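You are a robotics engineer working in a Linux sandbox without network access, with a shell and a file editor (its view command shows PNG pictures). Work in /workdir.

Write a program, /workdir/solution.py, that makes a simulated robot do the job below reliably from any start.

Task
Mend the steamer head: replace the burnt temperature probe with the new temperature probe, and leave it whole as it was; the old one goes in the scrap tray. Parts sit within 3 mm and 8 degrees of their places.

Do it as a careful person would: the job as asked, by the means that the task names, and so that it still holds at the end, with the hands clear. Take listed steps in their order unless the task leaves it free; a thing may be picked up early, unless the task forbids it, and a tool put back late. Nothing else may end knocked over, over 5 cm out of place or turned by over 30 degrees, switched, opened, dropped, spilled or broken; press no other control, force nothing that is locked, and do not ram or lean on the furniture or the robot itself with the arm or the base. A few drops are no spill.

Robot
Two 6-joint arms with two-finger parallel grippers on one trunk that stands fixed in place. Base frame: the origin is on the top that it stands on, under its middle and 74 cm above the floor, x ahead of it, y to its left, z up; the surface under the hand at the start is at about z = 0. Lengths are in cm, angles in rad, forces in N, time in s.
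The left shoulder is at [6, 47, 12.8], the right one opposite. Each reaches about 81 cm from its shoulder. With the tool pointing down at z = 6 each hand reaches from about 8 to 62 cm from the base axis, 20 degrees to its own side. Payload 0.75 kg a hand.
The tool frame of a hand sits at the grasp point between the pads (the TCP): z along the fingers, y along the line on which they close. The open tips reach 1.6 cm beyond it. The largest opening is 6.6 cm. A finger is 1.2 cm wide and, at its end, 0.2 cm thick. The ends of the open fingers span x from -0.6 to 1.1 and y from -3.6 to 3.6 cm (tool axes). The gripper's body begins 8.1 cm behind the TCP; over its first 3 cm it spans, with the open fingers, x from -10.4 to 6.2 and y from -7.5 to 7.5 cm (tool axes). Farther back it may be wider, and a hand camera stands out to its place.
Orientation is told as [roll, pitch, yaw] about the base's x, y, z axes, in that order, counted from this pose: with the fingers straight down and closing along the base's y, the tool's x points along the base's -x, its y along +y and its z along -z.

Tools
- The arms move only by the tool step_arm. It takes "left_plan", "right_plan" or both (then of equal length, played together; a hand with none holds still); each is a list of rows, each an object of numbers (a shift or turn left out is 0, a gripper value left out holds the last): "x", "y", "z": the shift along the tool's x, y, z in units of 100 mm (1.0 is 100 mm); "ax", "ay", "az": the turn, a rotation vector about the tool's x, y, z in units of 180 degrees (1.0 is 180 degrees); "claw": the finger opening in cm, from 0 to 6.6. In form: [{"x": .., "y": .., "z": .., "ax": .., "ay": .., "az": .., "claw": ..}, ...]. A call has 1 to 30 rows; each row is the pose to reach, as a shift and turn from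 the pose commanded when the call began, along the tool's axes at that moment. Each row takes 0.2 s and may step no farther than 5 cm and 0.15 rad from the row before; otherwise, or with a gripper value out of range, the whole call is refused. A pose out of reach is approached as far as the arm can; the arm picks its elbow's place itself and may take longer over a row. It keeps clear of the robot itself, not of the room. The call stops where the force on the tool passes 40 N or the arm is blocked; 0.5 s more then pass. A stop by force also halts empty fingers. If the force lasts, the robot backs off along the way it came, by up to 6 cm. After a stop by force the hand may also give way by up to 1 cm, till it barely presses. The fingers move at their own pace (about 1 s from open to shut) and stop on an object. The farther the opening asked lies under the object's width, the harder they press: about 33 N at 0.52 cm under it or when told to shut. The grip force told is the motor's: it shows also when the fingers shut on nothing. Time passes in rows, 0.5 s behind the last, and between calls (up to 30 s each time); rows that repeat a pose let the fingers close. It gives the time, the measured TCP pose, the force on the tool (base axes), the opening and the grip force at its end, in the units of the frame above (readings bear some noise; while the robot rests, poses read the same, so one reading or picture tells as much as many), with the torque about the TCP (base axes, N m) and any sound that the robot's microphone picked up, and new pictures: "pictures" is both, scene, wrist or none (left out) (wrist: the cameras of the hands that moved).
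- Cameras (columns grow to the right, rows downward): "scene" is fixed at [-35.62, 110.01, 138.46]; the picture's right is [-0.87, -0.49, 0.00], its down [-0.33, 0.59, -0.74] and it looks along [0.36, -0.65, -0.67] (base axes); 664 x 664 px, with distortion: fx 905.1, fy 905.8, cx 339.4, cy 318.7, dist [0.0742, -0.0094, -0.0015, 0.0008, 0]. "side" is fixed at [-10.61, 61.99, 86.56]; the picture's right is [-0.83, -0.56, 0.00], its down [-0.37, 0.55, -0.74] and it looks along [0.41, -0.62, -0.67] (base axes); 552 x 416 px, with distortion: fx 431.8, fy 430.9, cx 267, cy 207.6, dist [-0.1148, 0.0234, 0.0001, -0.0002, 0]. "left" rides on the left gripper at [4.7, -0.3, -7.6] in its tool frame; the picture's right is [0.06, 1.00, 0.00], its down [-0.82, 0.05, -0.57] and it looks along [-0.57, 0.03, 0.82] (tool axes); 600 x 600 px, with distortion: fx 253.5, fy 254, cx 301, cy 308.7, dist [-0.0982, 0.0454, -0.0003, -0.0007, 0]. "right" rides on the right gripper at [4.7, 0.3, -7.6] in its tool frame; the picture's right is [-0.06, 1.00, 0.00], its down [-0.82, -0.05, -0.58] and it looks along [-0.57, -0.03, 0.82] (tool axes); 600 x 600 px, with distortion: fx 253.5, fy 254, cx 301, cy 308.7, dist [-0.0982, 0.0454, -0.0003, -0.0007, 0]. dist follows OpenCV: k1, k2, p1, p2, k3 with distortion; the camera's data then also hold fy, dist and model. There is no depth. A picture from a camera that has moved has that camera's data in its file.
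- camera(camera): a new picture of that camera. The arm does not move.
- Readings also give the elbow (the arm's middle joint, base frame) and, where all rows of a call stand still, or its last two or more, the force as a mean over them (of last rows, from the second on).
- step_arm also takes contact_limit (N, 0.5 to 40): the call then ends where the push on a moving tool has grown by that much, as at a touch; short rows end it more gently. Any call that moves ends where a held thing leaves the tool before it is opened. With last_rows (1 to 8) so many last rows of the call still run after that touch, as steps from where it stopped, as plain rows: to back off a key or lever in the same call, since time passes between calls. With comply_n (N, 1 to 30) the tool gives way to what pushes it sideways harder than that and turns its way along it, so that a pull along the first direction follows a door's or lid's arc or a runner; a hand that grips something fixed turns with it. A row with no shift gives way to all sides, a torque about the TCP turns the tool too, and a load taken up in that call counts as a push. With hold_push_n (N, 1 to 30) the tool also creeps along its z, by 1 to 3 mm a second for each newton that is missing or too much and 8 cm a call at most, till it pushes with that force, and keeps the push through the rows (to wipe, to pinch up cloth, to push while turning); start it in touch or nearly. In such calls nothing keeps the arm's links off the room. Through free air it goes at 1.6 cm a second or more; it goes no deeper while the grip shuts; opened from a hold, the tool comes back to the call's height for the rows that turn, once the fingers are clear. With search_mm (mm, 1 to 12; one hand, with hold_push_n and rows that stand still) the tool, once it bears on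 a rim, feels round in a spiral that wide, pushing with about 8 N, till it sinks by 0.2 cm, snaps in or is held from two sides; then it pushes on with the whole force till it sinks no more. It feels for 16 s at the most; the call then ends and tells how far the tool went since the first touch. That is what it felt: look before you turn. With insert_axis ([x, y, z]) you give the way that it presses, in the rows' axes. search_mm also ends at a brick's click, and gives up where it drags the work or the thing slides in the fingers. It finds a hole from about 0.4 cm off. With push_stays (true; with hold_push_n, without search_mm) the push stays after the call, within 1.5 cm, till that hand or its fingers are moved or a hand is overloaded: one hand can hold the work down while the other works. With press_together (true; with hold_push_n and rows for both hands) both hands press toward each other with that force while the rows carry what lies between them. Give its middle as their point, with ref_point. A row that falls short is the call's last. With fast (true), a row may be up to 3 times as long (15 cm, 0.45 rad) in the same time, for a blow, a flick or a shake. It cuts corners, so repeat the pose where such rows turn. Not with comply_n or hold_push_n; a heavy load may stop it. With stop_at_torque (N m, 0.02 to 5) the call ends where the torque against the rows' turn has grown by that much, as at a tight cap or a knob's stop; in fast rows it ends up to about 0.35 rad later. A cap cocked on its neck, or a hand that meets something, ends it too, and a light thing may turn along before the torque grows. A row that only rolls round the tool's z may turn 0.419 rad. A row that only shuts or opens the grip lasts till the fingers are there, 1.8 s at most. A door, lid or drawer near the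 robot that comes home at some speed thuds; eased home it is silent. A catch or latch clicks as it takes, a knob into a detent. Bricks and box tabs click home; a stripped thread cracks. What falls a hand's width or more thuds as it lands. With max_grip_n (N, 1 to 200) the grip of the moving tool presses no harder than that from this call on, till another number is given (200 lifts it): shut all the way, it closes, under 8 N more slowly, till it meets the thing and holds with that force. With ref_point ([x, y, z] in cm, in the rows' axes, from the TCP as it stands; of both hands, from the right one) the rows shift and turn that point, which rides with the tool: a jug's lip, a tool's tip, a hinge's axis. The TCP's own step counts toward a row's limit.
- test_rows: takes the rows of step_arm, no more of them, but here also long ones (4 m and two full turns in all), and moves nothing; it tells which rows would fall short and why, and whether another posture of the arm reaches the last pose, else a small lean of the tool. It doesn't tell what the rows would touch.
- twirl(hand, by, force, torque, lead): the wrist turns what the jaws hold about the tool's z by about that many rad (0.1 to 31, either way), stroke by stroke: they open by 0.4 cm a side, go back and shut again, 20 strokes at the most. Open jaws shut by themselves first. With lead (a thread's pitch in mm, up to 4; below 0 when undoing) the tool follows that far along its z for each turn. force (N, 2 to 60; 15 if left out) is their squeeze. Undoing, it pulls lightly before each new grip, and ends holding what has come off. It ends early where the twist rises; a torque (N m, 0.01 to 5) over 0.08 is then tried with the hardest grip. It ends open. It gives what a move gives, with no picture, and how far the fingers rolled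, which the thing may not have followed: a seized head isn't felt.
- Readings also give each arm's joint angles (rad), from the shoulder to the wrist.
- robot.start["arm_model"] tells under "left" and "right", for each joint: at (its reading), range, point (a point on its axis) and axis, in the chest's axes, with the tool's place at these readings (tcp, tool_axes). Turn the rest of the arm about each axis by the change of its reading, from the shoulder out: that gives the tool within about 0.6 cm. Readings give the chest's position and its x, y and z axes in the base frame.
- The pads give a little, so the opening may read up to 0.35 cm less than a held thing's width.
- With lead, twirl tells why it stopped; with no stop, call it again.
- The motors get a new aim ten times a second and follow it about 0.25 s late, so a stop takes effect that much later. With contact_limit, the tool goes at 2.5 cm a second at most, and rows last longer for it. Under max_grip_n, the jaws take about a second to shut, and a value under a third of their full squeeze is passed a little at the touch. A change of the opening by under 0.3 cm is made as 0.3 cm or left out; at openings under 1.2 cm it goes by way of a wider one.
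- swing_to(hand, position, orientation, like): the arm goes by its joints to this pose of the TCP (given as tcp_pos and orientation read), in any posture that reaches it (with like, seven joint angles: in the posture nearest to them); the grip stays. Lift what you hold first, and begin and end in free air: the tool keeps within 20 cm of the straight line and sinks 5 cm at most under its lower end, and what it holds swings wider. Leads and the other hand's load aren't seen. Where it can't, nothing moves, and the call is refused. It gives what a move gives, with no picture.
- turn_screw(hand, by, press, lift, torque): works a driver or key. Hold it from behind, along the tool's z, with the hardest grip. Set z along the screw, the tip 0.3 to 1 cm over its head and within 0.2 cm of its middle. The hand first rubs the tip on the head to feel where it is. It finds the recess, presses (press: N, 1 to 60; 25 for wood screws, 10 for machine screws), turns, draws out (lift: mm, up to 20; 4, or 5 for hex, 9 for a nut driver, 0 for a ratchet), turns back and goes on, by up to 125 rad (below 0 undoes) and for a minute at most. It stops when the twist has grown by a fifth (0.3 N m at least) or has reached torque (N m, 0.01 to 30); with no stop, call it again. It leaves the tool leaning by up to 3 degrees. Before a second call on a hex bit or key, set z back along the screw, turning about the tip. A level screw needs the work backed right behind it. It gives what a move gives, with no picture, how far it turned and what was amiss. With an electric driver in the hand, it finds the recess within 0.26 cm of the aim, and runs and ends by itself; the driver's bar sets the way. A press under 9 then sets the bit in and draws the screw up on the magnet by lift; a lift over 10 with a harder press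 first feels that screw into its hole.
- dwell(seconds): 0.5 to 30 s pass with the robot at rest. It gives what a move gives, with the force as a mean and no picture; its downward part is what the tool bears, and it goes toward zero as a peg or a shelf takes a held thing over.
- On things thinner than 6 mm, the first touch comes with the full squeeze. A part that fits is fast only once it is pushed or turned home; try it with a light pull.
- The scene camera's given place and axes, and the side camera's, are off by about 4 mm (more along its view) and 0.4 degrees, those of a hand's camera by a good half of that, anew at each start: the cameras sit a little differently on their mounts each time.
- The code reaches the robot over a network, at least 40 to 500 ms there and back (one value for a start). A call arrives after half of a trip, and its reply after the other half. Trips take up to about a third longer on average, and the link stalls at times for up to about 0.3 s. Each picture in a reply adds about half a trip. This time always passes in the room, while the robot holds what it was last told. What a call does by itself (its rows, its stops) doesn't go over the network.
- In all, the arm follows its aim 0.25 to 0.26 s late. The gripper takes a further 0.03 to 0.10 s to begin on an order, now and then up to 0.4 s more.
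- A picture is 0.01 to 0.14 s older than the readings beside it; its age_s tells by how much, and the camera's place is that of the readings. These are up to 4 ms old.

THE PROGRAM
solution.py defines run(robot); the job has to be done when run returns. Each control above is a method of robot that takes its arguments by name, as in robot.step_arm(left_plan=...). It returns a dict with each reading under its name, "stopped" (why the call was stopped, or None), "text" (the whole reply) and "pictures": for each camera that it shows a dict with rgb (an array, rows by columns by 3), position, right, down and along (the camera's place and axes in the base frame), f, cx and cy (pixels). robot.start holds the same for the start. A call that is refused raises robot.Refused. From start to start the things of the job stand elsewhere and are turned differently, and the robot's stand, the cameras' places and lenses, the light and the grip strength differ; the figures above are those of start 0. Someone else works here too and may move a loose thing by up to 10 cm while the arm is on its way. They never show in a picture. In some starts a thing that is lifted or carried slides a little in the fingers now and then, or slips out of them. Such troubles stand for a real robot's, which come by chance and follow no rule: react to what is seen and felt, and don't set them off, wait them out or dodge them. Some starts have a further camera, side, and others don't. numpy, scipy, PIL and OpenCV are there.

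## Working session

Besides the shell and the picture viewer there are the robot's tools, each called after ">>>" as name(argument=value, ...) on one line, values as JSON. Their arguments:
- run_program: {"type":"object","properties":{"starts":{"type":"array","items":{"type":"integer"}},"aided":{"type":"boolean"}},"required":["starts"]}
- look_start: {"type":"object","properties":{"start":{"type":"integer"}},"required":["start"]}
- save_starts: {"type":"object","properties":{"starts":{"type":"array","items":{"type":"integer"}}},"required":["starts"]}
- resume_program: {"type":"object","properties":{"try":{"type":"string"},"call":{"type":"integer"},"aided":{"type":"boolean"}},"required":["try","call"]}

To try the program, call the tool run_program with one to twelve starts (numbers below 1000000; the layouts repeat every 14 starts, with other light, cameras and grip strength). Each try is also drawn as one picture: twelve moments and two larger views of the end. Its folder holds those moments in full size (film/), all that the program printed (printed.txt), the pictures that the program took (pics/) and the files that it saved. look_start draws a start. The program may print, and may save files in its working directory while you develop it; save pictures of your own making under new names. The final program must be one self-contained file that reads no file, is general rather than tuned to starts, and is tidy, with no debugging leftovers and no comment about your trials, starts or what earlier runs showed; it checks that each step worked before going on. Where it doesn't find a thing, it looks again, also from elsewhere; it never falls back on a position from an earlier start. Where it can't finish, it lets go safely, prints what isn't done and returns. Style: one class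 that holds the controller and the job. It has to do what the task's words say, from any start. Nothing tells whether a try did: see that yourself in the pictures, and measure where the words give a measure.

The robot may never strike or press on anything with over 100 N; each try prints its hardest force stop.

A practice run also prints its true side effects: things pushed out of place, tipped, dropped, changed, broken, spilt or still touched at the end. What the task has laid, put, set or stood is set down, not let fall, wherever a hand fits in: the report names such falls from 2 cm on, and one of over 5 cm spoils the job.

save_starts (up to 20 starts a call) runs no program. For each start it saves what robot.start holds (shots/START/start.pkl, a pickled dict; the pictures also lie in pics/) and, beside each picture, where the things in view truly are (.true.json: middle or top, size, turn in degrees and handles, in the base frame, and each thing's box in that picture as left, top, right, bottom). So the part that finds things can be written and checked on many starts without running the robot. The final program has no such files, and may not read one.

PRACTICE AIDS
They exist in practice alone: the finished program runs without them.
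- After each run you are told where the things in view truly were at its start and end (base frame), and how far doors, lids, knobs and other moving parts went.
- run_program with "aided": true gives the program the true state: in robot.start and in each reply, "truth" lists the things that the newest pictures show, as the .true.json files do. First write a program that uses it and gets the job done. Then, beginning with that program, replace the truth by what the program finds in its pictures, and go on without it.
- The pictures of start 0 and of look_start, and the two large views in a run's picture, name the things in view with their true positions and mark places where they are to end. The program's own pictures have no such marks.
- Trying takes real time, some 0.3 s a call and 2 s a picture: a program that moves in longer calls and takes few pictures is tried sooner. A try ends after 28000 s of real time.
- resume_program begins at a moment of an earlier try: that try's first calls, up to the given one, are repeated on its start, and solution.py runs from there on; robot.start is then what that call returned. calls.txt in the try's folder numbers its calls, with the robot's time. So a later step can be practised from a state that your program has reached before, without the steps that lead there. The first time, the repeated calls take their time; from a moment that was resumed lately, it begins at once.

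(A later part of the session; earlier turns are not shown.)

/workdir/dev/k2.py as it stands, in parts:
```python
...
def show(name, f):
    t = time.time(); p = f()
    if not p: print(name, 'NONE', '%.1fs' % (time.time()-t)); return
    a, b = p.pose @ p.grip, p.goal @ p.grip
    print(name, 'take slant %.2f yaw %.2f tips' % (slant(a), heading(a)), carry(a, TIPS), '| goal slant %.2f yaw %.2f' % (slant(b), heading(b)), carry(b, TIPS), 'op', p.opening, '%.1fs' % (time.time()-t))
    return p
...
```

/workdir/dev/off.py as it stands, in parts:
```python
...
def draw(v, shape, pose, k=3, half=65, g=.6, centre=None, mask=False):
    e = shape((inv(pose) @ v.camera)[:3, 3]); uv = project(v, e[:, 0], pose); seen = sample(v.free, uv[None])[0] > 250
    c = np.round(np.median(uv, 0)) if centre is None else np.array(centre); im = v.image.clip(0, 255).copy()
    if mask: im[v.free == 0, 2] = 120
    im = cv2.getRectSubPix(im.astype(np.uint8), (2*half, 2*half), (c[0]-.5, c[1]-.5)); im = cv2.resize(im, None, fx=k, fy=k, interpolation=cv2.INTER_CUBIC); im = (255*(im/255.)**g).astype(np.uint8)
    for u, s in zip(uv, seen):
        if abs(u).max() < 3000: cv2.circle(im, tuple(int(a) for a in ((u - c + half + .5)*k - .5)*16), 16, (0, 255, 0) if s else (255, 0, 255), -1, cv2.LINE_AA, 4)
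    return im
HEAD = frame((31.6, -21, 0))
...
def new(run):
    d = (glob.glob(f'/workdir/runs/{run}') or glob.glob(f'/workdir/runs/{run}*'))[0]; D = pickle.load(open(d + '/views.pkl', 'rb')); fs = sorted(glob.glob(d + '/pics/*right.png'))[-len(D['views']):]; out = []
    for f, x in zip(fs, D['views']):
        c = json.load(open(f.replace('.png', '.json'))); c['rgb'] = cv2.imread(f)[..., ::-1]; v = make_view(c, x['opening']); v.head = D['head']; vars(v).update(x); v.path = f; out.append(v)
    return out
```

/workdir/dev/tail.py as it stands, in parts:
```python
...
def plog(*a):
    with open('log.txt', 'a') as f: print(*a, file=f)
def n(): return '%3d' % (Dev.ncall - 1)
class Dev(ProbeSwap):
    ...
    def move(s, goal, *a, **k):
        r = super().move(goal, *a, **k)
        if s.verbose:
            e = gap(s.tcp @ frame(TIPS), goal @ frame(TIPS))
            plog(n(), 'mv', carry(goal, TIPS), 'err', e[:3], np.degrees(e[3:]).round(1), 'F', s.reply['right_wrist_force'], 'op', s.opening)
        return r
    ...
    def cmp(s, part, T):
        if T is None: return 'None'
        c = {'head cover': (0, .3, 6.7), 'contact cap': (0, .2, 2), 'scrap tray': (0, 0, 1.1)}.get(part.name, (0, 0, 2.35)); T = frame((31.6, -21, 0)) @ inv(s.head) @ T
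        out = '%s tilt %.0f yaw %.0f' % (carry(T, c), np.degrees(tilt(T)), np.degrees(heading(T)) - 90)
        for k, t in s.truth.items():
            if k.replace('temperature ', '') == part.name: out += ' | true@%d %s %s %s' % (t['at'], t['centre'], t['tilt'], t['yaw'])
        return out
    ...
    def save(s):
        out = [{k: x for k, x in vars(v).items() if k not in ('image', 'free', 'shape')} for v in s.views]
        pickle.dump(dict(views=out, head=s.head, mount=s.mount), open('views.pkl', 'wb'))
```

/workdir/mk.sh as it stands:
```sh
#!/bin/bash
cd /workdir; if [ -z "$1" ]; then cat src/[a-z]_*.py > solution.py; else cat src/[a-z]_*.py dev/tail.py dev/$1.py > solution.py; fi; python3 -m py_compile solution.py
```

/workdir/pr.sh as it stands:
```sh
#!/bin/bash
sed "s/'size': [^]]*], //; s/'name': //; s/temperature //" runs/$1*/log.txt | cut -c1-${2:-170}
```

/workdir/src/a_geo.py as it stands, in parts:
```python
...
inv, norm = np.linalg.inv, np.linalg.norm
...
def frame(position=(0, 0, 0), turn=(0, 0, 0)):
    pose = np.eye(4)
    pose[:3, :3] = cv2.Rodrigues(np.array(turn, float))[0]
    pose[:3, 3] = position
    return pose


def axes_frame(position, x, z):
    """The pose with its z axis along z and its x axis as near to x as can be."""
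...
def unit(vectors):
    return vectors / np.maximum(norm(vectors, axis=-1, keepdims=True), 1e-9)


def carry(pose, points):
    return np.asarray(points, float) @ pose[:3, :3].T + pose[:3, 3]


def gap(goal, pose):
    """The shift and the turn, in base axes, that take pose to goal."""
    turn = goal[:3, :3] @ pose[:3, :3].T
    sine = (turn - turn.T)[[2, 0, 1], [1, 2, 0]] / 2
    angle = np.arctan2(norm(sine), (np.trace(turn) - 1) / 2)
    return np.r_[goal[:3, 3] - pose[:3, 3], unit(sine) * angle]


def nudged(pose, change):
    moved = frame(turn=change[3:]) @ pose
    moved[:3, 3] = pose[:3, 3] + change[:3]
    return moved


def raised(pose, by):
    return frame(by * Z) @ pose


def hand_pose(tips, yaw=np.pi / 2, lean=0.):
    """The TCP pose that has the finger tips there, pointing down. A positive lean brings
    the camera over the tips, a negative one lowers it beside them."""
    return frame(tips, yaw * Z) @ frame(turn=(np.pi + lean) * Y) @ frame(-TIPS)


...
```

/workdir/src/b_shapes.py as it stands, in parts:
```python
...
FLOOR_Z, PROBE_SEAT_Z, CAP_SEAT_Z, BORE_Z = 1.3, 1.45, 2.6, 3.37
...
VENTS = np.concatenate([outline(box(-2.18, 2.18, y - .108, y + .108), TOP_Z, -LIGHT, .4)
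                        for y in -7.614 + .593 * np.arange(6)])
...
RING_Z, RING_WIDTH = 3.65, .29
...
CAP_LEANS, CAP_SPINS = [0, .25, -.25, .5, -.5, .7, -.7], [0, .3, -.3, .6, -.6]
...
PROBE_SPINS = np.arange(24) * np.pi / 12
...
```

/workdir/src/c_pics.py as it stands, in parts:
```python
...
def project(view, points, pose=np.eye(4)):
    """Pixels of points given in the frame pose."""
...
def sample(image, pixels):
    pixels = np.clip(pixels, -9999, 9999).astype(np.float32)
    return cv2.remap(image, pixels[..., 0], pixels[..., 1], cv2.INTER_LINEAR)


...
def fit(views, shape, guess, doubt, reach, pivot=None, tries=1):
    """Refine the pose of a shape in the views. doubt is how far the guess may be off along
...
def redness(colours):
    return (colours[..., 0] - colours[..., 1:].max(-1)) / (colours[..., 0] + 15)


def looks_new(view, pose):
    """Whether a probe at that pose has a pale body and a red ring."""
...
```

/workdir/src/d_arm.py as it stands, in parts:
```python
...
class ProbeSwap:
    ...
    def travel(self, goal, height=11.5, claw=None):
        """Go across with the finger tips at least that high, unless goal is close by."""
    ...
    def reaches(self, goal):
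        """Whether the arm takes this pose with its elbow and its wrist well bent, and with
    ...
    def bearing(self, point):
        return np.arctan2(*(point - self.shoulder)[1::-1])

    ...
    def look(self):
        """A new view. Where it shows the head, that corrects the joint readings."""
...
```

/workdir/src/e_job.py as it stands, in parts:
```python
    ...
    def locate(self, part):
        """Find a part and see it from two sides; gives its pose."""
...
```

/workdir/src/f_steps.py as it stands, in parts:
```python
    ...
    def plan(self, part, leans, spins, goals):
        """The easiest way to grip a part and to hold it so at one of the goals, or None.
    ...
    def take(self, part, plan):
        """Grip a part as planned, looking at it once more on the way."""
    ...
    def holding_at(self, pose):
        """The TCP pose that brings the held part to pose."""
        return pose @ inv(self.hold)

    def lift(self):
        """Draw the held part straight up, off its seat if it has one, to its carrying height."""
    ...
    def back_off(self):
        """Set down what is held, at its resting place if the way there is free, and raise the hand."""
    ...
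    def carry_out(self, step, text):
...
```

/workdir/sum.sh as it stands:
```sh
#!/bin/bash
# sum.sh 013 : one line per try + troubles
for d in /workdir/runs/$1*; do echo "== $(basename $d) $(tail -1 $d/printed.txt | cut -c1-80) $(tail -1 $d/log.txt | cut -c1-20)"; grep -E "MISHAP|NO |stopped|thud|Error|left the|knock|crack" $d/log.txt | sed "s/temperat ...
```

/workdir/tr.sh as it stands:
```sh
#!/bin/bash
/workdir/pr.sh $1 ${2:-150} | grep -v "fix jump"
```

```bash
cd /workdir/dev; cat > k6.py <<'EOF'
from off import *
ims=[]
for run in ('016_start21','016_start22'):
    for v in new(run):
        if getattr(v,'tag',None):
            c=project(v,carry(v.head@inv(HEAD),(31.6,-19.5,3)))
            im=draw(v,lambda e:VENTS[:1],frame((0,0,-99)),k=1.1,half=110,centre=np.round(c)); cv2.putText(im,f'{run[-2:]} {v.n} {v.tag}',(2,14),0,.45,(255,255,0)); ims.append(im)
show(ims,4)
EOF
python3 k6.py
```

```text
(no output)
```

View /tmp/m.png

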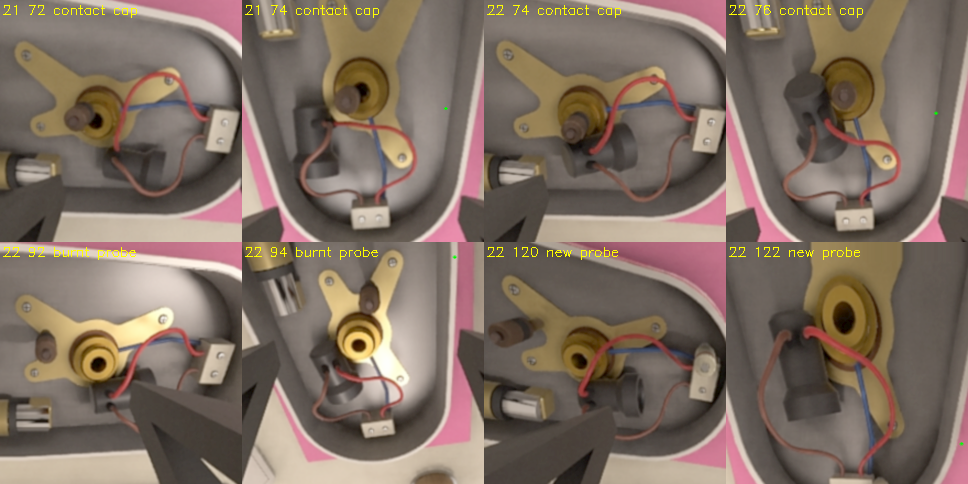

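```bash
cd /workdir; ./mk.sh y2
```

```text
(no output)
```

>>> run_program(starts=[18,27,28,29,30,31,32,33,34,35,36,37], aided=true)

```text
start 18: the program ran to its end; ended at 440 s after 237 calls; force stops 0; side effects: none; picture: runs/017_start18/film.png
truly, at the start (base frame, cm): new temperature probe middle [41.2, 6.6, 2.4], turned -79.0 degrees; head cover middle [31.6, -20.7, 6.7], turned -90.0 degrees; head scrap top [26.5, -44.4, 0.4], turned -53.0 degrees; machine base middle [35.1, 45.0, 2.3], turned -90.0 degrees; wiring chart middle [63.5, 45.0, 13.3], turned -90.0 degrees; red lead middle [36.9, 24.6, 0.3]; red plug middle [28.0, 26.6, 0.7], turned 90.0 degrees; scrap tray middle [26.5, -44.4, 1.1], turned -53.0 degrees; red plug middle [28.0, 22.4, 0.7], turned 90.0 degrees; green plug middle [28.0, 18.1, 0.7], turned 90.0 degrees; green lead middle [36.9, 16.0, 0.3]; steamer head leaflet middle [56.7, -18.1, 13.3], turned -91.0 degrees; green plug middle [28.0, 13.9, 0.7], turned 90.0 degrees
truly, at the end (base frame, cm): new temperature probe middle [31.6, -21.0, 3.8], turned -49.0 degrees; head cover middle [31.6, -20.7, 6.7], turned -90.0 degrees; burnt temperature probe middle [26.6, -44.6, 2.8], turned -96.0 degrees; head scrap top [26.6, -44.4, 0.4], turned -53.0 degrees; machine base middle [35.1, 45.0, 2.3], turned -90.0 degrees; steamer head leaflet middle [56.7, -18.1, 13.3], turned -91.0 degrees; wiring chart middle [63.5, 45.0, 13.3], turned -90.0 degrees; probe holder middle [31.1, 0.3, 1.2], turned -108.0 degrees; scrap tray middle [26.6, -44.4, 1.1], turned -53.0 degrees; red lead middle [36.9, 24.6, 0.3]; red plug middle [28.0, 26.6, 0.7], turned 90.0 degrees; red plug middle [28.0, 22.4, 0.7], turned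 90.0 degrees; green plug middle [28.0, 18.1, 0.7], turned 90.0 degrees; green lead middle [36.9, 16.0, 0.3]; green plug middle [28.0, 13.9, 0.7], turned 90.0 degrees
The head is mended.

start 27: the program ran to its end; ended at 696 s after 396 calls; force stops 0; side effects: none; picture: runs/017_start27/film.png
truly, at the start (base frame, cm): new temperature probe middle [35.2, 2.3, 2.4], turned 27.0 degrees; head cover middle [31.6, -20.7, 6.7], turned -90.0 degrees; head scrap top [22.4, -42.5, 0.4], turned -70.0 degrees; machine base middle [35.1, 45.0, 2.3], turned -90.0 degrees; wiring chart middle [63.5, 45.0, 13.3], turned -90.0 degrees; red lead middle [36.9, 24.6, 0.3]; red plug middle [28.0, 26.6, 0.7], turned 90.0 degrees; red plug middle [28.0, 22.4, 0.7], turned 90.0 degrees; scrap tray middle [22.4, -42.5, 1.1], turned -70.0 degrees; green plug middle [28.0, 18.1, 0.7], turned 90.0 degrees; green lead middle [36.9, 16.0, 0.3]; green plug middle [28.0, 13.9, 0.7], turned 90.0 degrees
truly, at the end (base frame, cm): new temperature probe middle [35.2, 2.3, 2.4], turned 27.0 degrees; contact cap middle [31.6, -20.8, 4.7], turned -90.0 degrees; head cover middle [15.3, -18.5, 2.2], turned -90.0 degrees; head scrap top [22.4, -42.5, 0.4], turned -70.0 degrees; green plug middle [28.0, 13.9, 0.7], turned 90.0 degrees; probe holder middle [29.6, 3.5, 1.2], turned -103.0 degrees; green plug middle [28.0, 18.1, 0.7], turned 90.0 degrees; machine base middle [35.1, 45.0, 2.3], turned -90.0 degrees; red plug middle [28.0, 22.4, 0.7], turned 90.0 degrees; green lead middle [36.9, 16.0, 0.3]; red plug middle [28.0, 26.6, 0.7], turned 90.0 degrees; red lead middle [36.9, 24.6, 0.3]; wiring chart middle [63.5, 45.0, 13.3], turned -90.0 degrees; red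 probe wire middle [29.5, -16.6, 4.2]; brown probe wire middle [33.7, -16.6, 4.2]; steamer head leaflet middle [56.4, -14.8, 13.3], turned -92.0 degrees
On the way to pull off the contact cap: a part slipped out of the fingers.
On the way to pull off the contact cap: the contact cap was not found.
On the way to pull off the contact cap: the contact cap was not found.
On the way to pull off the contact cap: the contact cap was not found.
On the way to pull off the contact cap: the contact cap was not found.
On the way to pull off the contact cap: the contact cap was not found.
On the way to pull off the contact cap: the contact cap was not found.
On the way to pull off the contact cap: the contact cap was not found.
On the way to pull off the contact cap: the contact cap was not found.
On the way to pull off the contact cap: the contact cap was not found.
Not done: pull off the contact cap; put the burnt probe in the scrap tray; put in the new probe; press on the contact cap; press on the cover

start 28: the program ran to its end; ended at 457 s after 225 calls; force stops 0; side effects: none; picture: runs/017_start28/film.png
truly, at the start (base frame, cm): new temperature probe middle [46.0, -1.9, 2.4], turned 42.0 degrees; head cover middle [31.6, -20.7, 6.7], turned -90.0 degrees; head scrap top [21.7, -42.0, 0.4], turned -96.0 degrees; machine base middle [35.1, 45.0, 2.3], turned -90.0 degrees; wiring chart middle [63.5, 45.0, 13.3], turned -90.0 degrees; red lead middle [36.9, 24.5, 0.3]; red plug middle [28.0, 26.6, 0.7], turned 90.0 degrees; steamer head leaflet middle [54.9, -32.0, 13.3], turned -96.0 degrees; red plug middle [28.0, 22.4, 0.7], turned 90.0 degrees; scrap tray middle [21.7, -42.0, 1.1], turned -96.0 degrees; green plug middle [28.0, 18.1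, 0.7], turned 90.0 degrees; green lead middle [36.9, 16.0, 0.3]; green plug middle [28.0, 13.9, 0.7], turned 90.0 degrees
truly, at the end (base frame, cm): new temperature probe middle [31.6, -21.0, 3.8], turned 58.0 degrees; head cover middle [31.6, -20.7, 6.7], turned -90.0 degrees; burnt temperature probe middle [22.0, -41.6, 2.8], turned -95.0 degrees; head scrap top [21.8, -42.0, 0.4], turned -96.0 degrees; machine base middle [35.1, 45.0, 2.3], turned -90.0 degrees; wiring chart middle [63.5, 45.0, 13.3], turned -90.0 degrees; steamer head leaflet middle [54.9, -32.0, 13.3], turned -96.0 degrees; scrap tray middle [21.8, -42.0, 1.1], turned -96.0 degrees; probe holder middle [38.4, 1.8, 1.2], turned -105.0 degrees; red lead middle [36.9, 24.5, 0.3]; red plug middle [28.0, 26.6, 0.7], turned 90.0 degrees; red plug middle [28.0, 22.4, 0.7], turned 90.0 degrees; green plug middle [28.0, 18.1, 0.7], turned 90.0 degrees; green lead middle [36.9, 16.0, 0.3]; green plug middle [28.0, 13.9, 0.7], turned 90.0 degrees
The head is mended.

start 29: the program ran to its end; ended at 382 s after 215 calls; force stops 0; side effects: none; picture: runs/017_start29/film.png
truly, at the start (base frame, cm): new temperature probe middle [34.8, -3.2, 2.4], turned -6.0 degrees; head cover middle [31.6, -20.7, 6.7], turned -90.0 degrees; head scrap top [28.1, -43.3, 0.4], turned -86.0 degrees; machine base middle [35.1, 45.0, 2.3], turned -90.0 degrees; wiring chart middle [63.5, 45.0, 13.3], turned -90.0 degrees; red lead middle [36.9, 24.6, 0.3]; red plug middle [28.0, 26.6, 0.7], turned 90.0 degrees; scrap tray middle [28.1, -43.3, 1.1], turned -86.0 degrees; red plug middle [28.0, 22.4, 0.7], turned 90.0 degrees; green plug middle [28.0, 18.1, 0.7], turned 90.0 degrees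; green lead middle [36.9, 16.0, 0.3]; green plug middle [28.0, 13.9, 0.7], turned 90.0 degrees; steamer head leaflet middle [59.1, -17.9, 13.3], turned -101.0 degrees
truly, at the end (base frame, cm): new temperature probe middle [31.6, -21.0, 3.8], turned -8.0 degrees; head cover middle [31.6, -20.7, 6.7], turned -90.0 degrees; burnt temperature probe middle [28.5, -43.0, 2.8], turned -95.0 degrees; head scrap top [28.1, -43.3, 0.4], turned -86.0 degrees; machine base middle [35.1, 45.0, 2.3], turned -90.0 degrees; wiring chart middle [63.5, 45.0, 13.3], turned -90.0 degrees; scrap tray middle [28.1, -43.3, 1.1], turned -86.0 degrees; steamer head leaflet middle [59.1, -17.9, 13.3], turned -101.0 degrees; probe holder middle [33.7, 4.0, 1.2], turned -89.0 degrees; red lead middle [36.9, 24.6, 0.3]; red plug middle [28.0, 26.6, 0.7], turned 90.0 degrees; red plug middle [28.0, 22.4, 0.7], turned 90.0 degrees; green plug middle [28.0, 18.1, 0.7], turned 90.0 degrees; green lead middle [36.9, 16.0, 0.3]; green plug middle [28.0, 13.9, 0.7], turned 90.0 degrees
The head is mended.

start 30: the program ran to its end; ended at 420 s after 230 calls; force stops 0; side effects: none; picture: runs/017_start30/film.png
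truly, at the start (base frame, cm): new temperature probe middle [21.2, -1.0, 2.4], turned -82.0 degrees; head cover middle [31.6, -20.7, 6.7], turned -90.0 degrees; head scrap top [24.7, -41.6, 0.4], turned -83.0 degrees; machine base middle [35.1, 45.0, 2.3], turned -90.0 degrees; wiring chart middle [63.5, 45.0, 13.3], turned -90.0 degrees; red lead middle [36.9, 24.6, 0.3]; red plug middle [28.0, 26.6, 0.7], turned 90.0 degrees; red plug middle [28.0, 22.4, 0.7], turned 90.0 degrees; scrap tray middle [24.7, -41.6, 1.1], turned -83.0 degrees; green plug middle [28.0, 18.1, 0.7], turned 90.0 degrees; green lead middle [36.9, 16.0, 0.3]; steamer head leaflet middle [54.1, -29.1, 13.3], turned -102.0 degrees; green plug middle [28.0, 13.9, 0.7], turned 90.0 degrees
truly, at the end (base frame, cm): head cover middle [31.6, -20.7, 6.7], turned -90.0 degrees; burnt temperature probe middle [25.0, -41.3, 2.8], turned -82.0 degrees; head scrap top [24.8, -41.6, 0.4], turned -83.0 degrees; machine base middle [35.1, 45.0, 2.3], turned -90.0 degrees; steamer head leaflet middle [54.1, -29.1, 13.3], turned -102.0 degrees; wiring chart middle [63.5, 45.0, 13.3], turned -90.0 degrees; scrap tray middle [24.8, -41.6, 1.1], turned -83.0 degrees; probe holder middle [38.2, 2.8, 1.2], turned -55.0 degrees; red lead middle [36.9, 24.6, 0.3]; red plug middle [28.0, 26.6, 0.7], turned 90.0 degrees; red plug middle [28.0, 22.4, 0.7], turned 90.0 degrees; green plug middle [28.0, 18.1, 0.7], turned 90.0 degrees; green lead middle [36.9, 16.0, 0.3]; green plug middle [28.0, 13.9, 0.7], turned 90.0 degrees
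The head is mended.

start 31: the program ran to its end; ended at 419 s after 231 calls; force stops 1, the hardest at 40 N; side effects: none; picture: runs/017_start31/film.png
truly, at the start (base frame, cm): new temperature probe middle [25.8, 10.1, 2.4], turned -74.0 degrees; head cover middle [31.6, -20.7, 6.7], turned -90.0 degrees; head scrap top [23.5, -42.1, 0.4], turned -102.0 degrees; machine base middle [35.1, 45.0, 2.3], turned -90.0 degrees; wiring chart middle [63.5, 45.0, 13.3], turned -90.0 degrees; red lead middle [36.9, 24.6, 0.3]; red plug middle [28.0, 26.6, 0.7], turned 90.0 degrees; red plug middle [28.0, 22.4, 0.7], turned 90.0 degrees; scrap tray middle [23.5, -42.1, 1.1], turned -102.0 degrees; green plug middle [28.0, 18.1, 0.7], turned 90.0 degrees; green lead middle [36.9, 16.0, 0.3]; green plug middle [28.0, 13.9, 0.7], turned 90.0 degrees; steamer head leaflet middle [58.1, -32.3, 13.3], turned -88.0 degrees
truly, at the end (base frame, cm): new temperature probe middle [31.6, -21.0, 3.8], turned -63.0 degrees; head cover middle [31.6, -20.7, 6.7], turned -90.0 degrees; burnt temperature probe middle [23.8, -41.9, 2.8], turned -93.0 degrees; head scrap top [23.7, -42.1, 0.4], turned -102.0 degrees; machine base middle [35.1, 45.0, 2.3], turned -90.0 degrees; probe holder middle [36.0, -0.5, 1.2], turned -124.0 degrees; wiring chart middle [63.5, 45.0, 13.3], turned -90.0 degrees; scrap tray middle [23.7, -42.1, 1.1], turned -102.0 degrees; steamer head leaflet middle [58.1, -32.3, 13.3], turned -88.0 degrees; red lead middle [36.9, 24.6, 0.3]; red plug middle [28.0, 26.6, 0.7], turned 90.0 degrees; red plug middle [28.0, 22.4, 0.7], turned 90.0 degrees; green plug middle [28.0, 18.1, 0.7], turned 90.0 degrees; green lead middle [36.9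, 16.0, 0.3]; green plug middle [28.0, 13.9, 0.7], turned 90.0 degrees
The head is mended.

start 32: the program ran to its end; ended at 696 s after 321 calls; force stops 0; side effects: none; picture: runs/017_start32/film.png
truly, at the start (base frame, cm): new temperature probe middle [41.2, 6.6, 2.4], turned -79.0 degrees; head cover middle [31.6, -20.7, 6.7], turned -90.0 degrees; head scrap top [26.5, -44.4, 0.4], turned -53.0 degrees; machine base middle [35.1, 45.0, 2.3], turned -90.0 degrees; wiring chart middle [63.5, 45.0, 13.3], turned -90.0 degrees; red lead middle [36.9, 24.6, 0.3]; red plug middle [28.0, 26.6, 0.7], turned 90.0 degrees; scrap tray middle [26.5, -44.4, 1.1], turned -53.0 degrees; red plug middle [28.0, 22.4, 0.7], turned 90.0 degrees; green plug middle [28.0, 18.1, 0.7], turned 90.0 degrees; green lead middle [36.9, 16.0, 0.3]; green plug middle [28.0, 13.9, 0.7], turned 90.0 degrees; steamer head leaflet middle [56.7, -18.1, 13.3], turned -91.0 degrees
truly, at the end (base frame, cm): new temperature probe middle [31.6, -21.0, 3.8], turned -63.0 degrees; head cover middle [31.6, -20.7, 6.7], turned -90.0 degrees; burnt temperature probe middle [26.8, -44.3, 2.8], turned -100.0 degrees; head scrap top [26.6, -44.4, 0.4], turned -53.0 degrees; machine base middle [35.1, 45.0, 2.3], turned -90.0 degrees; steamer head leaflet middle [56.7, -18.1, 13.3], turned -91.0 degrees; wiring chart middle [63.5, 45.0, 13.3], turned -90.0 degrees; probe holder middle [31.1, 0.3, 1.2], turned -108.0 degrees; scrap tray middle [26.6, -44.4, 1.1], turned -53.0 degrees; red lead middle [36.9, 24.6, 0.3]; red plug middle [28.0, 26.6, 0.7], turned 90.0 degrees; red plug middle [28.0, 22.4, 0.7], turned 90.0 degrees; green plug middle [28.0, 18.1, 0.7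], turned 90.0 degrees; green lead middle [36.9, 16.0, 0.3]; green plug middle [28.0, 13.9, 0.7], turned 90.0 degrees
On the way to take off the cover: a part slipped out of the fingers.
On the way to put in the new probe: the new probe was not found.
The head is mended.

start 33: the program ran to its end; ended at 440 s after 235 calls; force stops 0; side effects: none; picture: runs/017_start33/film.png
truly, at the start (base frame, cm): new temperature probe middle [18.4, 5.9, 2.4], turned 158.0 degrees; head cover middle [31.6, -20.7, 6.7], turned -90.0 degrees; head scrap top [25.8, -42.5, 0.4], turned -66.0 degrees; machine base middle [35.1, 45.0, 2.3], turned -90.0 degrees; scrap tray middle [25.8, -42.5, 1.1], turned -66.0 degrees; wiring chart middle [63.5, 45.0, 13.3], turned -90.0 degrees; red lead middle [36.9, 24.6, 0.3]; red plug middle [28.0, 26.6, 0.7], turned 90.0 degrees; red plug middle [28.0, 22.4, 0.7], turned 90.0 degrees; steamer head leaflet middle [56.7, -18.4, 13.3], turned -96.0 degrees; green plug middle [28.0, 18.1, 0.7], turned 90.0 degrees; green lead middle [36.9, 16.0, 0.3]; green plug middle [28.0, 13.9, 0.7], turned 90.0 degrees
truly, at the end (base frame, cm): new temperature probe middle [31.6, -21.0, 3.8], turned 151.0 degrees; head cover middle [31.6, -20.7, 6.7], turned -90.0 degrees; burnt temperature probe middle [26.0, -42.1, 2.8], turned -91.0 degrees; head scrap top [25.8, -42.5, 0.4], turned -66.0 degrees; probe holder middle [32.1, -0.6, 1.2], turned -80.0 degrees; steamer head leaflet middle [56.7, -18.4, 13.3], turned -96.0 degrees; machine base middle [35.1, 45.0, 2.3], turned -90.0 degrees; scrap tray middle [25.8, -42.5, 1.1], turned -66.0 degrees; wiring chart middle [63.5, 45.0, 13.3], turned -90.0 degrees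; red lead middle [36.9, 24.6, 0.3]; red plug middle [28.0, 26.6, 0.7], turned 90.0 degrees; red plug middle [28.0, 22.4, 0.7], turned 90.0 degrees; green plug middle [28.0, 13.9, 0.7], turned 90.0 degrees; green lead middle [36.9, 16.0, 0.3]; green plug middle [28.0, 18.1, 0.7], turned 90.0 degrees
The head is mended.

start 34: the program ran to its end; ended at 398 s after 220 calls; force stops 0; side effects: none; picture: runs/017_start34/film.png
truly, at the start (base frame, cm): new temperature probe middle [42.5, -4.6, 2.4], turned 109.0 degrees; head cover middle [31.6, -20.7, 6.7], turned -90.0 degrees; head scrap top [25.5, -41.5, 0.4], turned -113.0 degrees; machine base middle [35.1, 45.0, 2.3], turned -90.0 degrees; scrap tray middle [25.5, -41.5, 1.1], turned -113.0 degrees; wiring chart middle [63.5, 45.0, 13.3], turned -90.0 degrees; steamer head leaflet middle [56.3, -25.3, 13.3], turned -91.0 degrees; red lead middle [36.9, 24.6, 0.3]; red plug middle [28.0, 26.6, 0.7], turned 90.0 degrees; red plug middle [28.0, 22.4, 0.7], turned 90.0 degrees; green plug middle [28.0, 18.1, 0.7], turned 90.0 degrees; green lead middle [36.9, 16.0, 0.3]
truly, at the end (base frame, cm): new temperature probe middle [31.6, -21.0, 3.8], turned 112.0 degrees; head cover middle [31.6, -20.7, 6.7], turned -90.0 degrees; burnt temperature probe middle [26.0, -41.2, 2.8], turned -89.0 degrees; head scrap top [25.6, -41.5, 0.4], turned -113.0 degrees; steamer head leaflet middle [56.3, -25.3, 13.3], turned -91.0 degrees; scrap tray middle [25.6, -41.5, 1.1], turned -113.0 degrees; machine base middle [35.1, 45.0, 2.3], turned -90.0 degrees; probe holder middle [29.7, 3.6, 1.2], turned -55.0 degrees; wiring chart middle [63.5, 45.0, 13.3], turned -90.0 degrees; red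 lead middle [36.9, 24.6, 0.3]; red plug middle [28.0, 26.6, 0.7], turned 90.0 degrees; green plug middle [28.0, 13.9, 0.7], turned 90.0 degrees; red plug middle [28.0, 22.4, 0.7], turned 90.0 degrees; green lead middle [36.9, 16.0, 0.3]; green plug middle [28.0, 18.1, 0.7], turned 90.0 degrees
The head is mended.

start 35: the program ran to its end; ended at 396 s after 230 calls; force stops 0; side effects: none; picture: runs/017_start35/film.png
truly, at the start (base frame, cm): new temperature probe middle [32.3, 5.7, 2.4], turned -87.0 degrees; head cover middle [31.6, -20.7, 6.7], turned -90.0 degrees; head scrap top [26.6, -45.1, 0.4], turned -85.0 degrees; machine base middle [35.1, 45.0, 2.3], turned -90.0 degrees; scrap tray middle [26.6, -45.1, 1.1], turned -85.0 degrees; wiring chart middle [63.5, 45.0, 13.3], turned -90.0 degrees; red lead middle [36.9, 24.5, 0.3]; red plug middle [28.0, 26.6, 0.7], turned 90.0 degrees; red plug middle [28.0, 22.4, 0.7], turned 90.0 degrees; green plug middle [28.0, 18.1, 0.7], turned 90.0 degrees; green lead middle [36.9, 16.0, 0.3]; green plug middle [28.0, 13.9, 0.7], turned 90.0 degrees
truly, at the end (base frame, cm): head cover middle [31.6, -20.7, 6.7], turned -90.0 degrees; burnt temperature probe middle [27.2, -45.1, 2.8], turned -93.0 degrees; head scrap top [26.8, -45.1, 0.4], turned -85.0 degrees; machine base middle [35.1, 45.0, 2.3], turned -90.0 degrees; probe holder middle [22.4, -3.2, 1.2], turned -71.0 degrees; scrap tray middle [26.8, -45.1, 1.1], turned -85.0 degrees; wiring chart middle [63.5, 45.0, 13.3], turned -90.0 degrees; steamer head leaflet middle [58.6, -9.2, 13.3], turned -79.0 degrees; red lead middle [36.9, 24.5, 0.3]; red plug middle [28.0, 26.6, 0.7], turned 90.0 degrees; red plug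 middle [28.0, 22.4, 0.7], turned 90.0 degrees; green plug middle [28.0, 13.9, 0.7], turned 90.0 degrees; green plug middle [28.0, 18.1, 0.7], turned 90.0 degrees; green lead middle [36.9, 16.0, 0.3]
The head is mended.

start 36: the program ran to its end; ended at 411 s after 226 calls; force stops 0; side effects: none; picture: runs/017_start36/film.png
truly, at the start (base frame, cm): new temperature probe middle [26.1, 7.0, 2.4], turned 12.0 degrees; head cover middle [31.6, -20.7, 6.7], turned -90.0 degrees; head scrap top [24.9, -42.8, 0.4], turned -104.0 degrees; machine base middle [35.1, 45.0, 2.3], turned -90.0 degrees; scrap tray middle [24.9, -42.8, 1.1], turned -104.0 degrees; wiring chart middle [63.5, 45.0, 13.3], turned -90.0 degrees; steamer head leaflet middle [55.1, -26.0, 13.3], turned -87.0 degrees; red lead middle [36.9, 24.6, 0.3]; red plug middle [28.0, 26.6, 0.7], turned 90.0 degrees; red plug middle [28.0, 22.4, 0.7], turned 90.0 degrees; green plug middle [28.0, 18.1, 0.7], turned 90.0 degrees; green lead middle [36.9, 16.0, 0.3]; green plug middle [28.0, 13.9, 0.7], turned 90.0 degrees
truly, at the end (base frame, cm): new temperature probe middle [31.7, -21.0, 3.8], turned 11.0 degrees; head cover middle [31.6, -20.7, 6.7], turned -90.0 degrees; burnt temperature probe middle [25.2, -42.6, 2.8], turned -89.0 degrees; head scrap top [25.0, -42.7, 0.4], turned -104.0 degrees; machine base middle [35.1, 45.0, 2.3], turned -90.0 degrees; steamer head leaflet middle [55.1, -26.0, 13.3], turned -87.0 degrees; probe holder middle [27.1, -0.8, 1.2], turned -103.0 degrees; scrap tray middle [25.0, -42.7, 1.1], turned -104.0 degrees; wiring chart middle [63.5, 45.0, 13.3], turned -90.0 degrees; red lead middle [36.9, 24.6, 0.3]; red plug middle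 [28.0, 26.6, 0.7], turned 90.0 degrees; red plug middle [28.0, 22.4, 0.7], turned 90.0 degrees; green plug middle [28.0, 13.9, 0.7], turned 90.0 degrees; green plug middle [28.0, 18.1, 0.7], turned 90.0 degrees; green lead middle [36.9, 16.0, 0.3]
The head is mended.

start 37: the program ran to its end; ended at 399 s after 231 calls; force stops 0; side effects: none; picture: runs/017_start37/film.png
truly, at the start (base frame, cm): new temperature probe middle [35.3, -2.1, 2.4], turned 122.0 degrees; head cover middle [31.6, -20.7, 6.7], turned -90.0 degrees; head scrap top [23.7, -44.5, 0.4], turned -113.0 degrees; machine base middle [35.1, 45.0, 2.3], turned -90.0 degrees; scrap tray middle [23.7, -44.5, 1.1], turned -113.0 degrees; wiring chart middle [63.5, 45.0, 13.3], turned -90.0 degrees; red lead middle [36.9, 24.5, 0.3]; red plug middle [28.0, 26.6, 0.7], turned 90.0 degrees; steamer head leaflet middle [56.4, -22.7, 13.3], turned -104.0 degrees; red plug middle [28.0, 22.4, 0.7], turned 90.0 degrees; green plug middle [28.0, 18.1, 0.7], turned 90.0 degrees; green lead middle [36.9, 16.0, 0.3]; green plug middle [28.0, 13.9, 0.7], turned 90.0 degrees
truly, at the end (base frame, cm): new temperature probe middle [31.6, -21.0, 3.8], turned 117.0 degrees; head cover middle [31.6, -20.7, 6.7], turned -90.0 degrees; burnt temperature probe middle [24.0, -44.3, 2.8], turned -95.0 degrees; head scrap top [23.8, -44.5, 0.4], turned -113.0 degrees; machine base middle [35.1, 45.0, 2.3], turned -90.0 degrees; steamer head leaflet middle [56.4, -22.7, 13.3], turned -104.0 degrees; probe holder middle [26.5, 1.3, 1.2], turned -67.0 degrees; wiring chart middle [63.5, 45.0, 13.3], turned -90.0 degrees; scrap tray middle [23.8, -44.5, 1.1], turned -113.0 degrees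; red lead middle [36.9, 24.5, 0.3]; red plug middle [28.0, 26.6, 0.7], turned 90.0 degrees; red plug middle [28.0, 22.4, 0.7], turned 90.0 degrees; green plug middle [28.0, 13.9, 0.7], turned 90.0 degrees; green plug middle [28.0, 18.1, 0.7], turned 90.0 degrees; green lead middle [36.9, 16.0, 0.3]
The head is mended.
```

```bash
cd /workdir; ./sum.sh 017 140 5 | grep -v "^== .*mended. 2[0-4]"; echo; ./tr.sh 017_start27 150 | sed -n '/pull off/,$p' | head -9; echo; ./tr.sh 017_start32 150 | grep -A22 "put in the new"; echo; grep -h " hold 0\.[3-9]\| hold [1-9]" runs/017*/log.txt | cut -c1-150; grep -B3 -A3 "!!.*stopped" runs/017_start31/log.txt | cut -c1-200
```

```text
== 017_start27 Not done: pull off the contact cap; put the burnt probe in the scrap tray; put i 396 end t 695.7 head
 49 !! t 85.8 None stopped in row 5 (right hand): the held thing left the tool; the commanded pose is now the at [ 31.46 -20.91   9.2 ]
 49 MISHAP a part slipped out of the fingers
 56 confirm contact cap NO [0.11, 0.23] [ 31.45 -20.86   8.74] tilt 0 yaw -90 | true@56 [31.6, -20.8, 4.7] 0 -90.0
 87 MISHAP the contact cap was not found
 94 confirm contact cap NO [0.11, 0.26] [ 31.45 -20.86   8.74] tilt 0 yaw -90 | true@94 [31.6, -20.8, 4.7] 0 -90.0
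194 confirm head cover NO [0.04, 0.05] [ 15.15 -18.75   2.19] tilt 0 yaw -90 | true@194 [11.2, -11.3, 2.2] 0 -87.0
180 !! t 336.2 None stopped in row 3 (right hand): the force on the tool passed its limit at 40 N (the reading at [ 31.67 -21.54   5.74]
== 017_start32 The head is mended. 321 end t 696.4 head
 26 !! t 46.0 None stopped in row 5 (right hand): the held thing left the tool; the commanded pose is now the at [ 15.13 -19.47   5.37]
 26 MISHAP a part slipped out of the fingers
115 confirm new probe NO [0.29, 0.28] [ 30.22 -31.37   0.33] tilt 97 yaw -95 | true@115 [41.2, 6.6, 2.4] 0 -79.0
157 confirm new probe NO [0.66, 0.66] [ 31.6 -21.    3.8] tilt 0 yaw -90 | true@157 [31.6, -21.0, 3.8] 0 -63.0
163 confirm new probe NO [0.0, 0.02] [40.32  6.96  2.1 ] tilt 1 yaw -88 | true@163 [31.6, -21.0, 3.8] 0 -63.0
196 confirm head cover NO [0.05, 0.08] [ 15.14 -18.65   2.3 ] tilt 0 yaw -90 | true@196 [14.2, -12.6, 2.2] 0 -89.0

 35 ==== pull off the contact cap t 58.1
 41 confirm contact cap ok [0.77, 0.75] [ 31.6  -20.82   4.59] tilt 0 yaw -90 | true@41 [31.6, -20.8, 4.6] 0 -90.0
 46 taken contact cap 2.01 slant 0.00 yaw 1.57 [ 31.61 -20.8    4.57] tilt 0 yaw -90 | true@46 [31.6, -20.8, 4.6] 0 -90.0
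 47 !! t 82.6 pop None at [ 31.56 -20.87   5.44]
 49 !! t 85.8 None stopped in row 5 (right hand): the held thing left the tool; the commanded pose is now the at [ 31.46 -20.91   9.2 ]
 49 MISHAP a part slipped out of the fingers
 56 confirm contact cap NO [0.11, 0.23] [ 31.45 -20.86   8.74] tilt 0 yaw -90 | true@56 [31.6, -20.8, 4.7] 0 -90.0
 87 MISHAP the contact cap was not found
 94 confirm contact cap NO [0.11, 0.26] [ 31.45 -20.86   8.74] tilt 0 yaw -90 | true@94 [31.6, -20.8, 4.7] 0 -90.0

109 ==== put in the new probe t 209.9
115 confirm new probe NO [0.29, 0.28] [ 30.22 -31.37   0.33] tilt 97 yaw -95 | true@115 [41.2, 6.6, 2.4] 0 -79.0
121 confirm new probe ok [0.68, 0.6] [40.53  7.23  1.75] tilt 1 yaw -88 | true@121 [41.2, 6.6, 2.4] 0 -79.0
128 taken new probe 1.04 slant 0.47 yaw 1.28 [40.4   7.23  1.85] tilt 1 yaw -105 | true@128 [41.3, 6.6, 2.4] 1 -79.0
135 hold 0.50 change [ 0.23 -0.03 -0.45] [ 0.3  0.9 -0.3] [ 31.62 -21.49   7.3 ] tilt 1 yaw -90 | true@135 [31.7, -21.4, 7.3] 1 -63.0
144 lowered to 0.00
150 lowered to -0.05
157 confirm new probe NO [0.66, 0.66] [ 31.6 -21.    3.8] tilt 0 yaw -90 | true@157 [31.6, -21.0, 3.8] 0 -63.0
163 confirm new probe NO [0.0, 0.02] [40.32  6.96  2.1 ] tilt 1 yaw -88 | true@163 [31.6, -21.0, 3.8] 0 -63.0
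169 confirm new probe NO [0.31, 0.28] [ 30.22 -31.37   0.33] tilt 97 yaw -95 | true@169 [31.6, -21.0, 3.8] 0 -63.0
206 confirm new probe NO [0.21, 0.37] [ 37.03 -30.55   2.18] tilt 80 yaw -3 | true@206 [31.6, -21.0, 3.8] 0 -63.0
210 confirm new probe NO [0.2, 0.29] [ 37.9  -29.3    0.71] tilt 85 yaw -2 | true@210 [31.6, -21.0, 3.8] 0 -63.0
216 confirm new probe NO [0.36, 0.35] [ 33.09 -31.62   1.34] tilt 70 yaw -91 | true@216 [31.6, -21.0, 3.8] 0 -63.0
222 confirm new probe NO [0.26, 0.33] [ 37.05 -28.69   0.83] tilt 83 yaw -174 | true@222 [31.6, -21.0, 3.8] 0 -63.0
228 confirm new probe NO [0.28, 0.23] [ 27.65 -17.54   1.58] tilt 103 yaw -97 | true@228 [31.6, -21.0, 3.8] 0 -63.0
228 MISHAP the new probe was not found
236 confirm new probe ok [0.66, 0.68] [ 31.64 -20.98   3.81] tilt 1 yaw -90 | true@236 [31.6, -21.0, 3.8] 0 -63.0
236 ==== press on the contact cap t 547.6
242 confirm contact cap ok [0.68, 0.6] [ 31.68 -17.38   3.73] tilt 25 yaw -91 | true@242 [31.7, -17.3, 3.8] 26 -90.0
250 taken contact cap 2.01 slant 0.45 yaw 1.53 [ 31.68 -17.39   3.75] tilt 25 yaw -91 | true@250 [31.7, -17.2, 3.9] 26 -90.0
256 hold 0.12 change [-0.12 -0.02 -0.01] [ 0.   1.9 -0.4] [ 31.61 -20.69   9.06] tilt 3 yaw -90 | true@256 [31.6, -20.8, 9.1] 1 -90.0
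261 lowered to 0.02
262 hold 0.03 change [-0.01 -0.    0.03] [-0.5  0.1 -1.1] [ 31.63 -20.76   7.34] tilt 1 yaw -89 | true@262 [31.6, -20.9, 7.4] 3 -90.0

135 hold 0.39 change [ 0.16 -0.02 -0.35] [ 0.3  0.2 -0.2] [ 31.64 -21.24   6.93] tilt 1 yaw -90 | true@135 [31.7, -21.2, 6.9] 1 -51.0
203 hold 0.51 change [-0.06 -0.02  0.5 ] [ 0.1 -1.   0.2] [ 31.67 -20.73   7.74] tilt 1 yaw -90 | true@203 [31.7, -20.7, 7.7] 1 -91.0
118 hold 0.36 change [ 0.17  0.03 -0.31] [-0.4  1.4  0.3] [ 31.55 -21.05   7.07] tilt 1 yaw -90 | true@118 [31.6, -21.1, 7.1] 1 -8.0
135 hold 0.50 change [ 0.23 -0.03 -0.45] [ 0.3  0.9 -0.3] [ 31.62 -21.49   7.3 ] tilt 1 yaw -90 | true@135 [31.7, -21.4, 7.3] 1 -63.0
163 hold 1.03 change [ 1.03  0.01 -0.01] [-0.2 19.4 -0.2] [ 31.69 -21.34   9.01] tilt 20 yaw -90 | true@163 [31.7, -21.3, 9.1] 20 -91.0
169 hold 0.09 change [ 0.07  0.04 -0.03] [-0.5  2.6  0.5] [ 31.55 -20.99   9.22] tilt 3 yaw -91 | true@169 [31.6, -21.0, 9.2] 1 -90.0
174 lowered to 0.14
175 hold 0.02 change [-0.01  0.01  0.02] [-0.4 -0.1 -0.7] [ 31.78 -20.75   7.45] tilt 0 yaw -89 | true@175 [31.8, -20.8, 7.4] 3 -90.0
180 !! t 336.2 None stopped in row 3 (right hand): the force on the tool passed its limit at 40 N (the reading at [ 31.67 -21.54   5.74]
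180 lowered to 0.52
181 hold 0.26 change [ 0.22 -0.05 -0.12] [ 0.8  0.8 -0.7] [ 31.54 -20.96   5.24] tilt 1 yaw -89 | true@181 [31.6, -20.8, 5.1] 2 -89.0
186 !! t 345.2 snap None at [ 31.73 -21.55   5.22]
```

```bash
cd /workdir; cat > dev/x8.py <<'EOF'
def run(robot):
    s = Dev(robot); rng = np.random.default_rng(int(abs(robot.start['right_joint angles'][1] * 1e3 + robot.start['pictures']['right']['f'] * 1e3)))
    def drop(part, plan, lo, hi):
        s.take(part, plan); s.lift(); a = s.tcp; b = s.holding_at(raised(plan.goal, part.aloft - plan.goal[2, 3])); g = gap(b, a); u = rng.uniform(lo, hi)
        if part is s.cap: s.move(s.holding_at(axes_frame((a @ s.hold)[:3, 3], X, Z))); a = s.tcp; g = gap(b, a)
        s.move(nudged(a, u * g)); s.held = None; part.pose = s.tcp @ s.hold; plog(n(), 'DROP', part.name, s.cmp(part, part.pose)[:30])
        s.move(nudged(a, u * g + 4 * g / norm(g[:3]) * (part is not s.cap)), 1, claw=part.width + .9); s.album = []; s.back_off()
        p = part.pose[:3, 3] * [1, 1, 0]
        for yaw in (-.7, 0, .7):
            yaw += s.bearing(p)
            for lean in (0, -.25, -.45):
                pose = hand_pose(p + 12 * Z + (1 + 8 * lean) * frame(turn=yaw * Z)[:3, 0], yaw, lean)
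                if s.reaches(pose):
                    s.travel(pose, claw=6.6); v = s.look(); v.tag = part.name; v.around = p; break
        plog(n(), 'LANDED', part.name, s.cmp(part, part.pose).split('|')[-1]); part.pose = None
    try:
        s.carry_out(s.survey, 'survey'); s.carry_out(s.remove_cover, 'cover'); s.carry_out(s.remove_cap, 'cap'); s.locate(s.tray); s.locate(s.old)
        drop(s.old, s.plan(s.old, [0], PROBE_SPINS, [frame(s.tray.pose[:3, 3])]), 0, .8)
        s.locate(s.new)
        drop(s.new, s.plan(s.new, [-.3, -.45, -.6, -.75], PROBE_SPINS, [raised(s.head, PROBE_SEAT_Z)]), .1, 1)
        s.locate(s.cap)
        drop(s.cap, s.plan(s.cap, CAP_LEANS, CAP_SPINS, [raised(s.head, CAP_SEAT_Z)]), 0, .5)
    except Exception:
        import traceback; plog(traceback.format_exc()[-300:]); print('CRASH')
    finally: plog(n(), 'end'); s.save()
EOF
./mk.sh x8; grep -h pressed runs/017*/log.txt | cut -c5-100 | sed 's/\[[-0-9. ]*\] \[\[/[[/' | tr '\n' ';' | cut -c1-1500; cd dev; cat > k7.py <<'EOF'
from off import *
for run in sorted(glob.glob('/workdir/runs/017*')):
    run=os.path.basename(run); ns=[int(l.split()[0]) for l in open(f'/workdir/runs/{run}/log.txt') if 'confirm new probe' in l and '31.' in l[30:48] and ' 3.8' in l[-25:] and '-2' in l[40:56]][:1]
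    if not ns: continue
    V=new(run); A=[v for v in V if v.n<=ns[0]][-2:]; out=[]
    for view in A:
        pose=raised(view.head,PROBE_SEAT_Z); pose=fit([view],new_probe_edges,pose,(.12,.008),6,tries=4).pose
        facing = .59 * unit(carry(inv(pose), view.camera[:3, 3]) * [1, 1, 0])
        c = sample(view.image, project(view, np.outer([RING_Z, 2, 2.35, 2.7], Z) + facing, pose)[None])[0]; out.append(np.r_[redness(c), c[1:,1].min()/c[0,1], looks_new(view,pose)])
    print(run[4:], *out)
EOF
python3 k7.py
```

```text
pressed True [[2, 2, 17], [0, 0, 17]];pressed True [[1, 2, 20], [-2, -2, 20]];pressed True [[-4, -3, 16], [0, -1, 22]];pressed True [[1, 1, 22], [1, 0, 26]];pressed True [[0, 0, 17], [0, 1, 20]];pressed True [[-1, -1, 15], [1, 2, 19]];pressed True [[-3, -2, 16], [0, 1, 23]];pressed True [-0.03 -0.    0.02] [];pressed True [[1, 0, 19], [0, 0, 17]];pressed True [[-2, -3, 19], [0, -2, 25]];pressed True [ 0.04  0.14 -0.12] [];pressed True [[-3, -3, 18], [-3, -2, 24]];pressed True [[3, 4, 14], [-1, -1, 17]];pressed True [[-1, -1, 20], [0, -1, 24]];pressed True [[2, 1, 16], [0, 0, 18]];pressed True [[-2, -2, 16], [-1, -3, 17]];pressed True [[-2, -2, 16], [0, -1, 23]];pressed True [[-1, -2, 16], [-1, 0, 17]];pressed True [[-1, 1, 15], [0, 0, 20]];pressed True [[-3, -2, 18], [0, 1, 20]];pressed True [[-1, -1, 20], [0, 2, 18]];pressed True [[-1, -1, 17], [-1, -1, 20]];
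start18 [0.34 0.19 0.11 0.11 1.26 1.  ] [0.37 0.18 0.14 0.13 1.3  1.  ]
start28 [0.51 0.19 0.12 0.12 2.66 1.  ] [0.44 0.2  0.15 0.15 1.53 1.  ]
start29 [0.44 0.22 0.12 0.11 1.9  1.  ] [0.45 0.21 0.15 0.15 1.63 1.  ]
start30 [0.39 0.21 0.11 0.11 1.62 1.  ] [0.39 0.2  0.13 0.14 1.3  1.  ]
start31 [0.42 0.16 0.08 0.1  1.65 1.  ] [0.42 0.19 0.12 0.12 1.52 1.  ]
start32 [0.31 0.21 0.11 0.1  1.26 0.  ] [0.34 0.21 0.15 0.14 1.18 1.  ]
start33 [0.5  0.15 0.07 0.07 2.66 1.  ] [0.44 0.17 0.11 0.11 1.82 1.  ]
start34 [0.43 0.11 0.03 0.05 1.88 1.  ] [0.45 0.12 0.07 0.07 2.17 1.  ]
start35 [0.51 0.19 0.12 0.11 2.31 1.  ] [0.44 0.23 0.16 0.15 1.38 1.  ]
start36 [0.43 0.18 0.08 0.07 1.88 1.  ] [0.45 0.2  0.13 0.13 1.49 1.  ]
start37 [0.44 0.24 0.14 0.14 1.5  1.  ] [0.43 0.27 0.2  0.18 1.05 0.  ]
```

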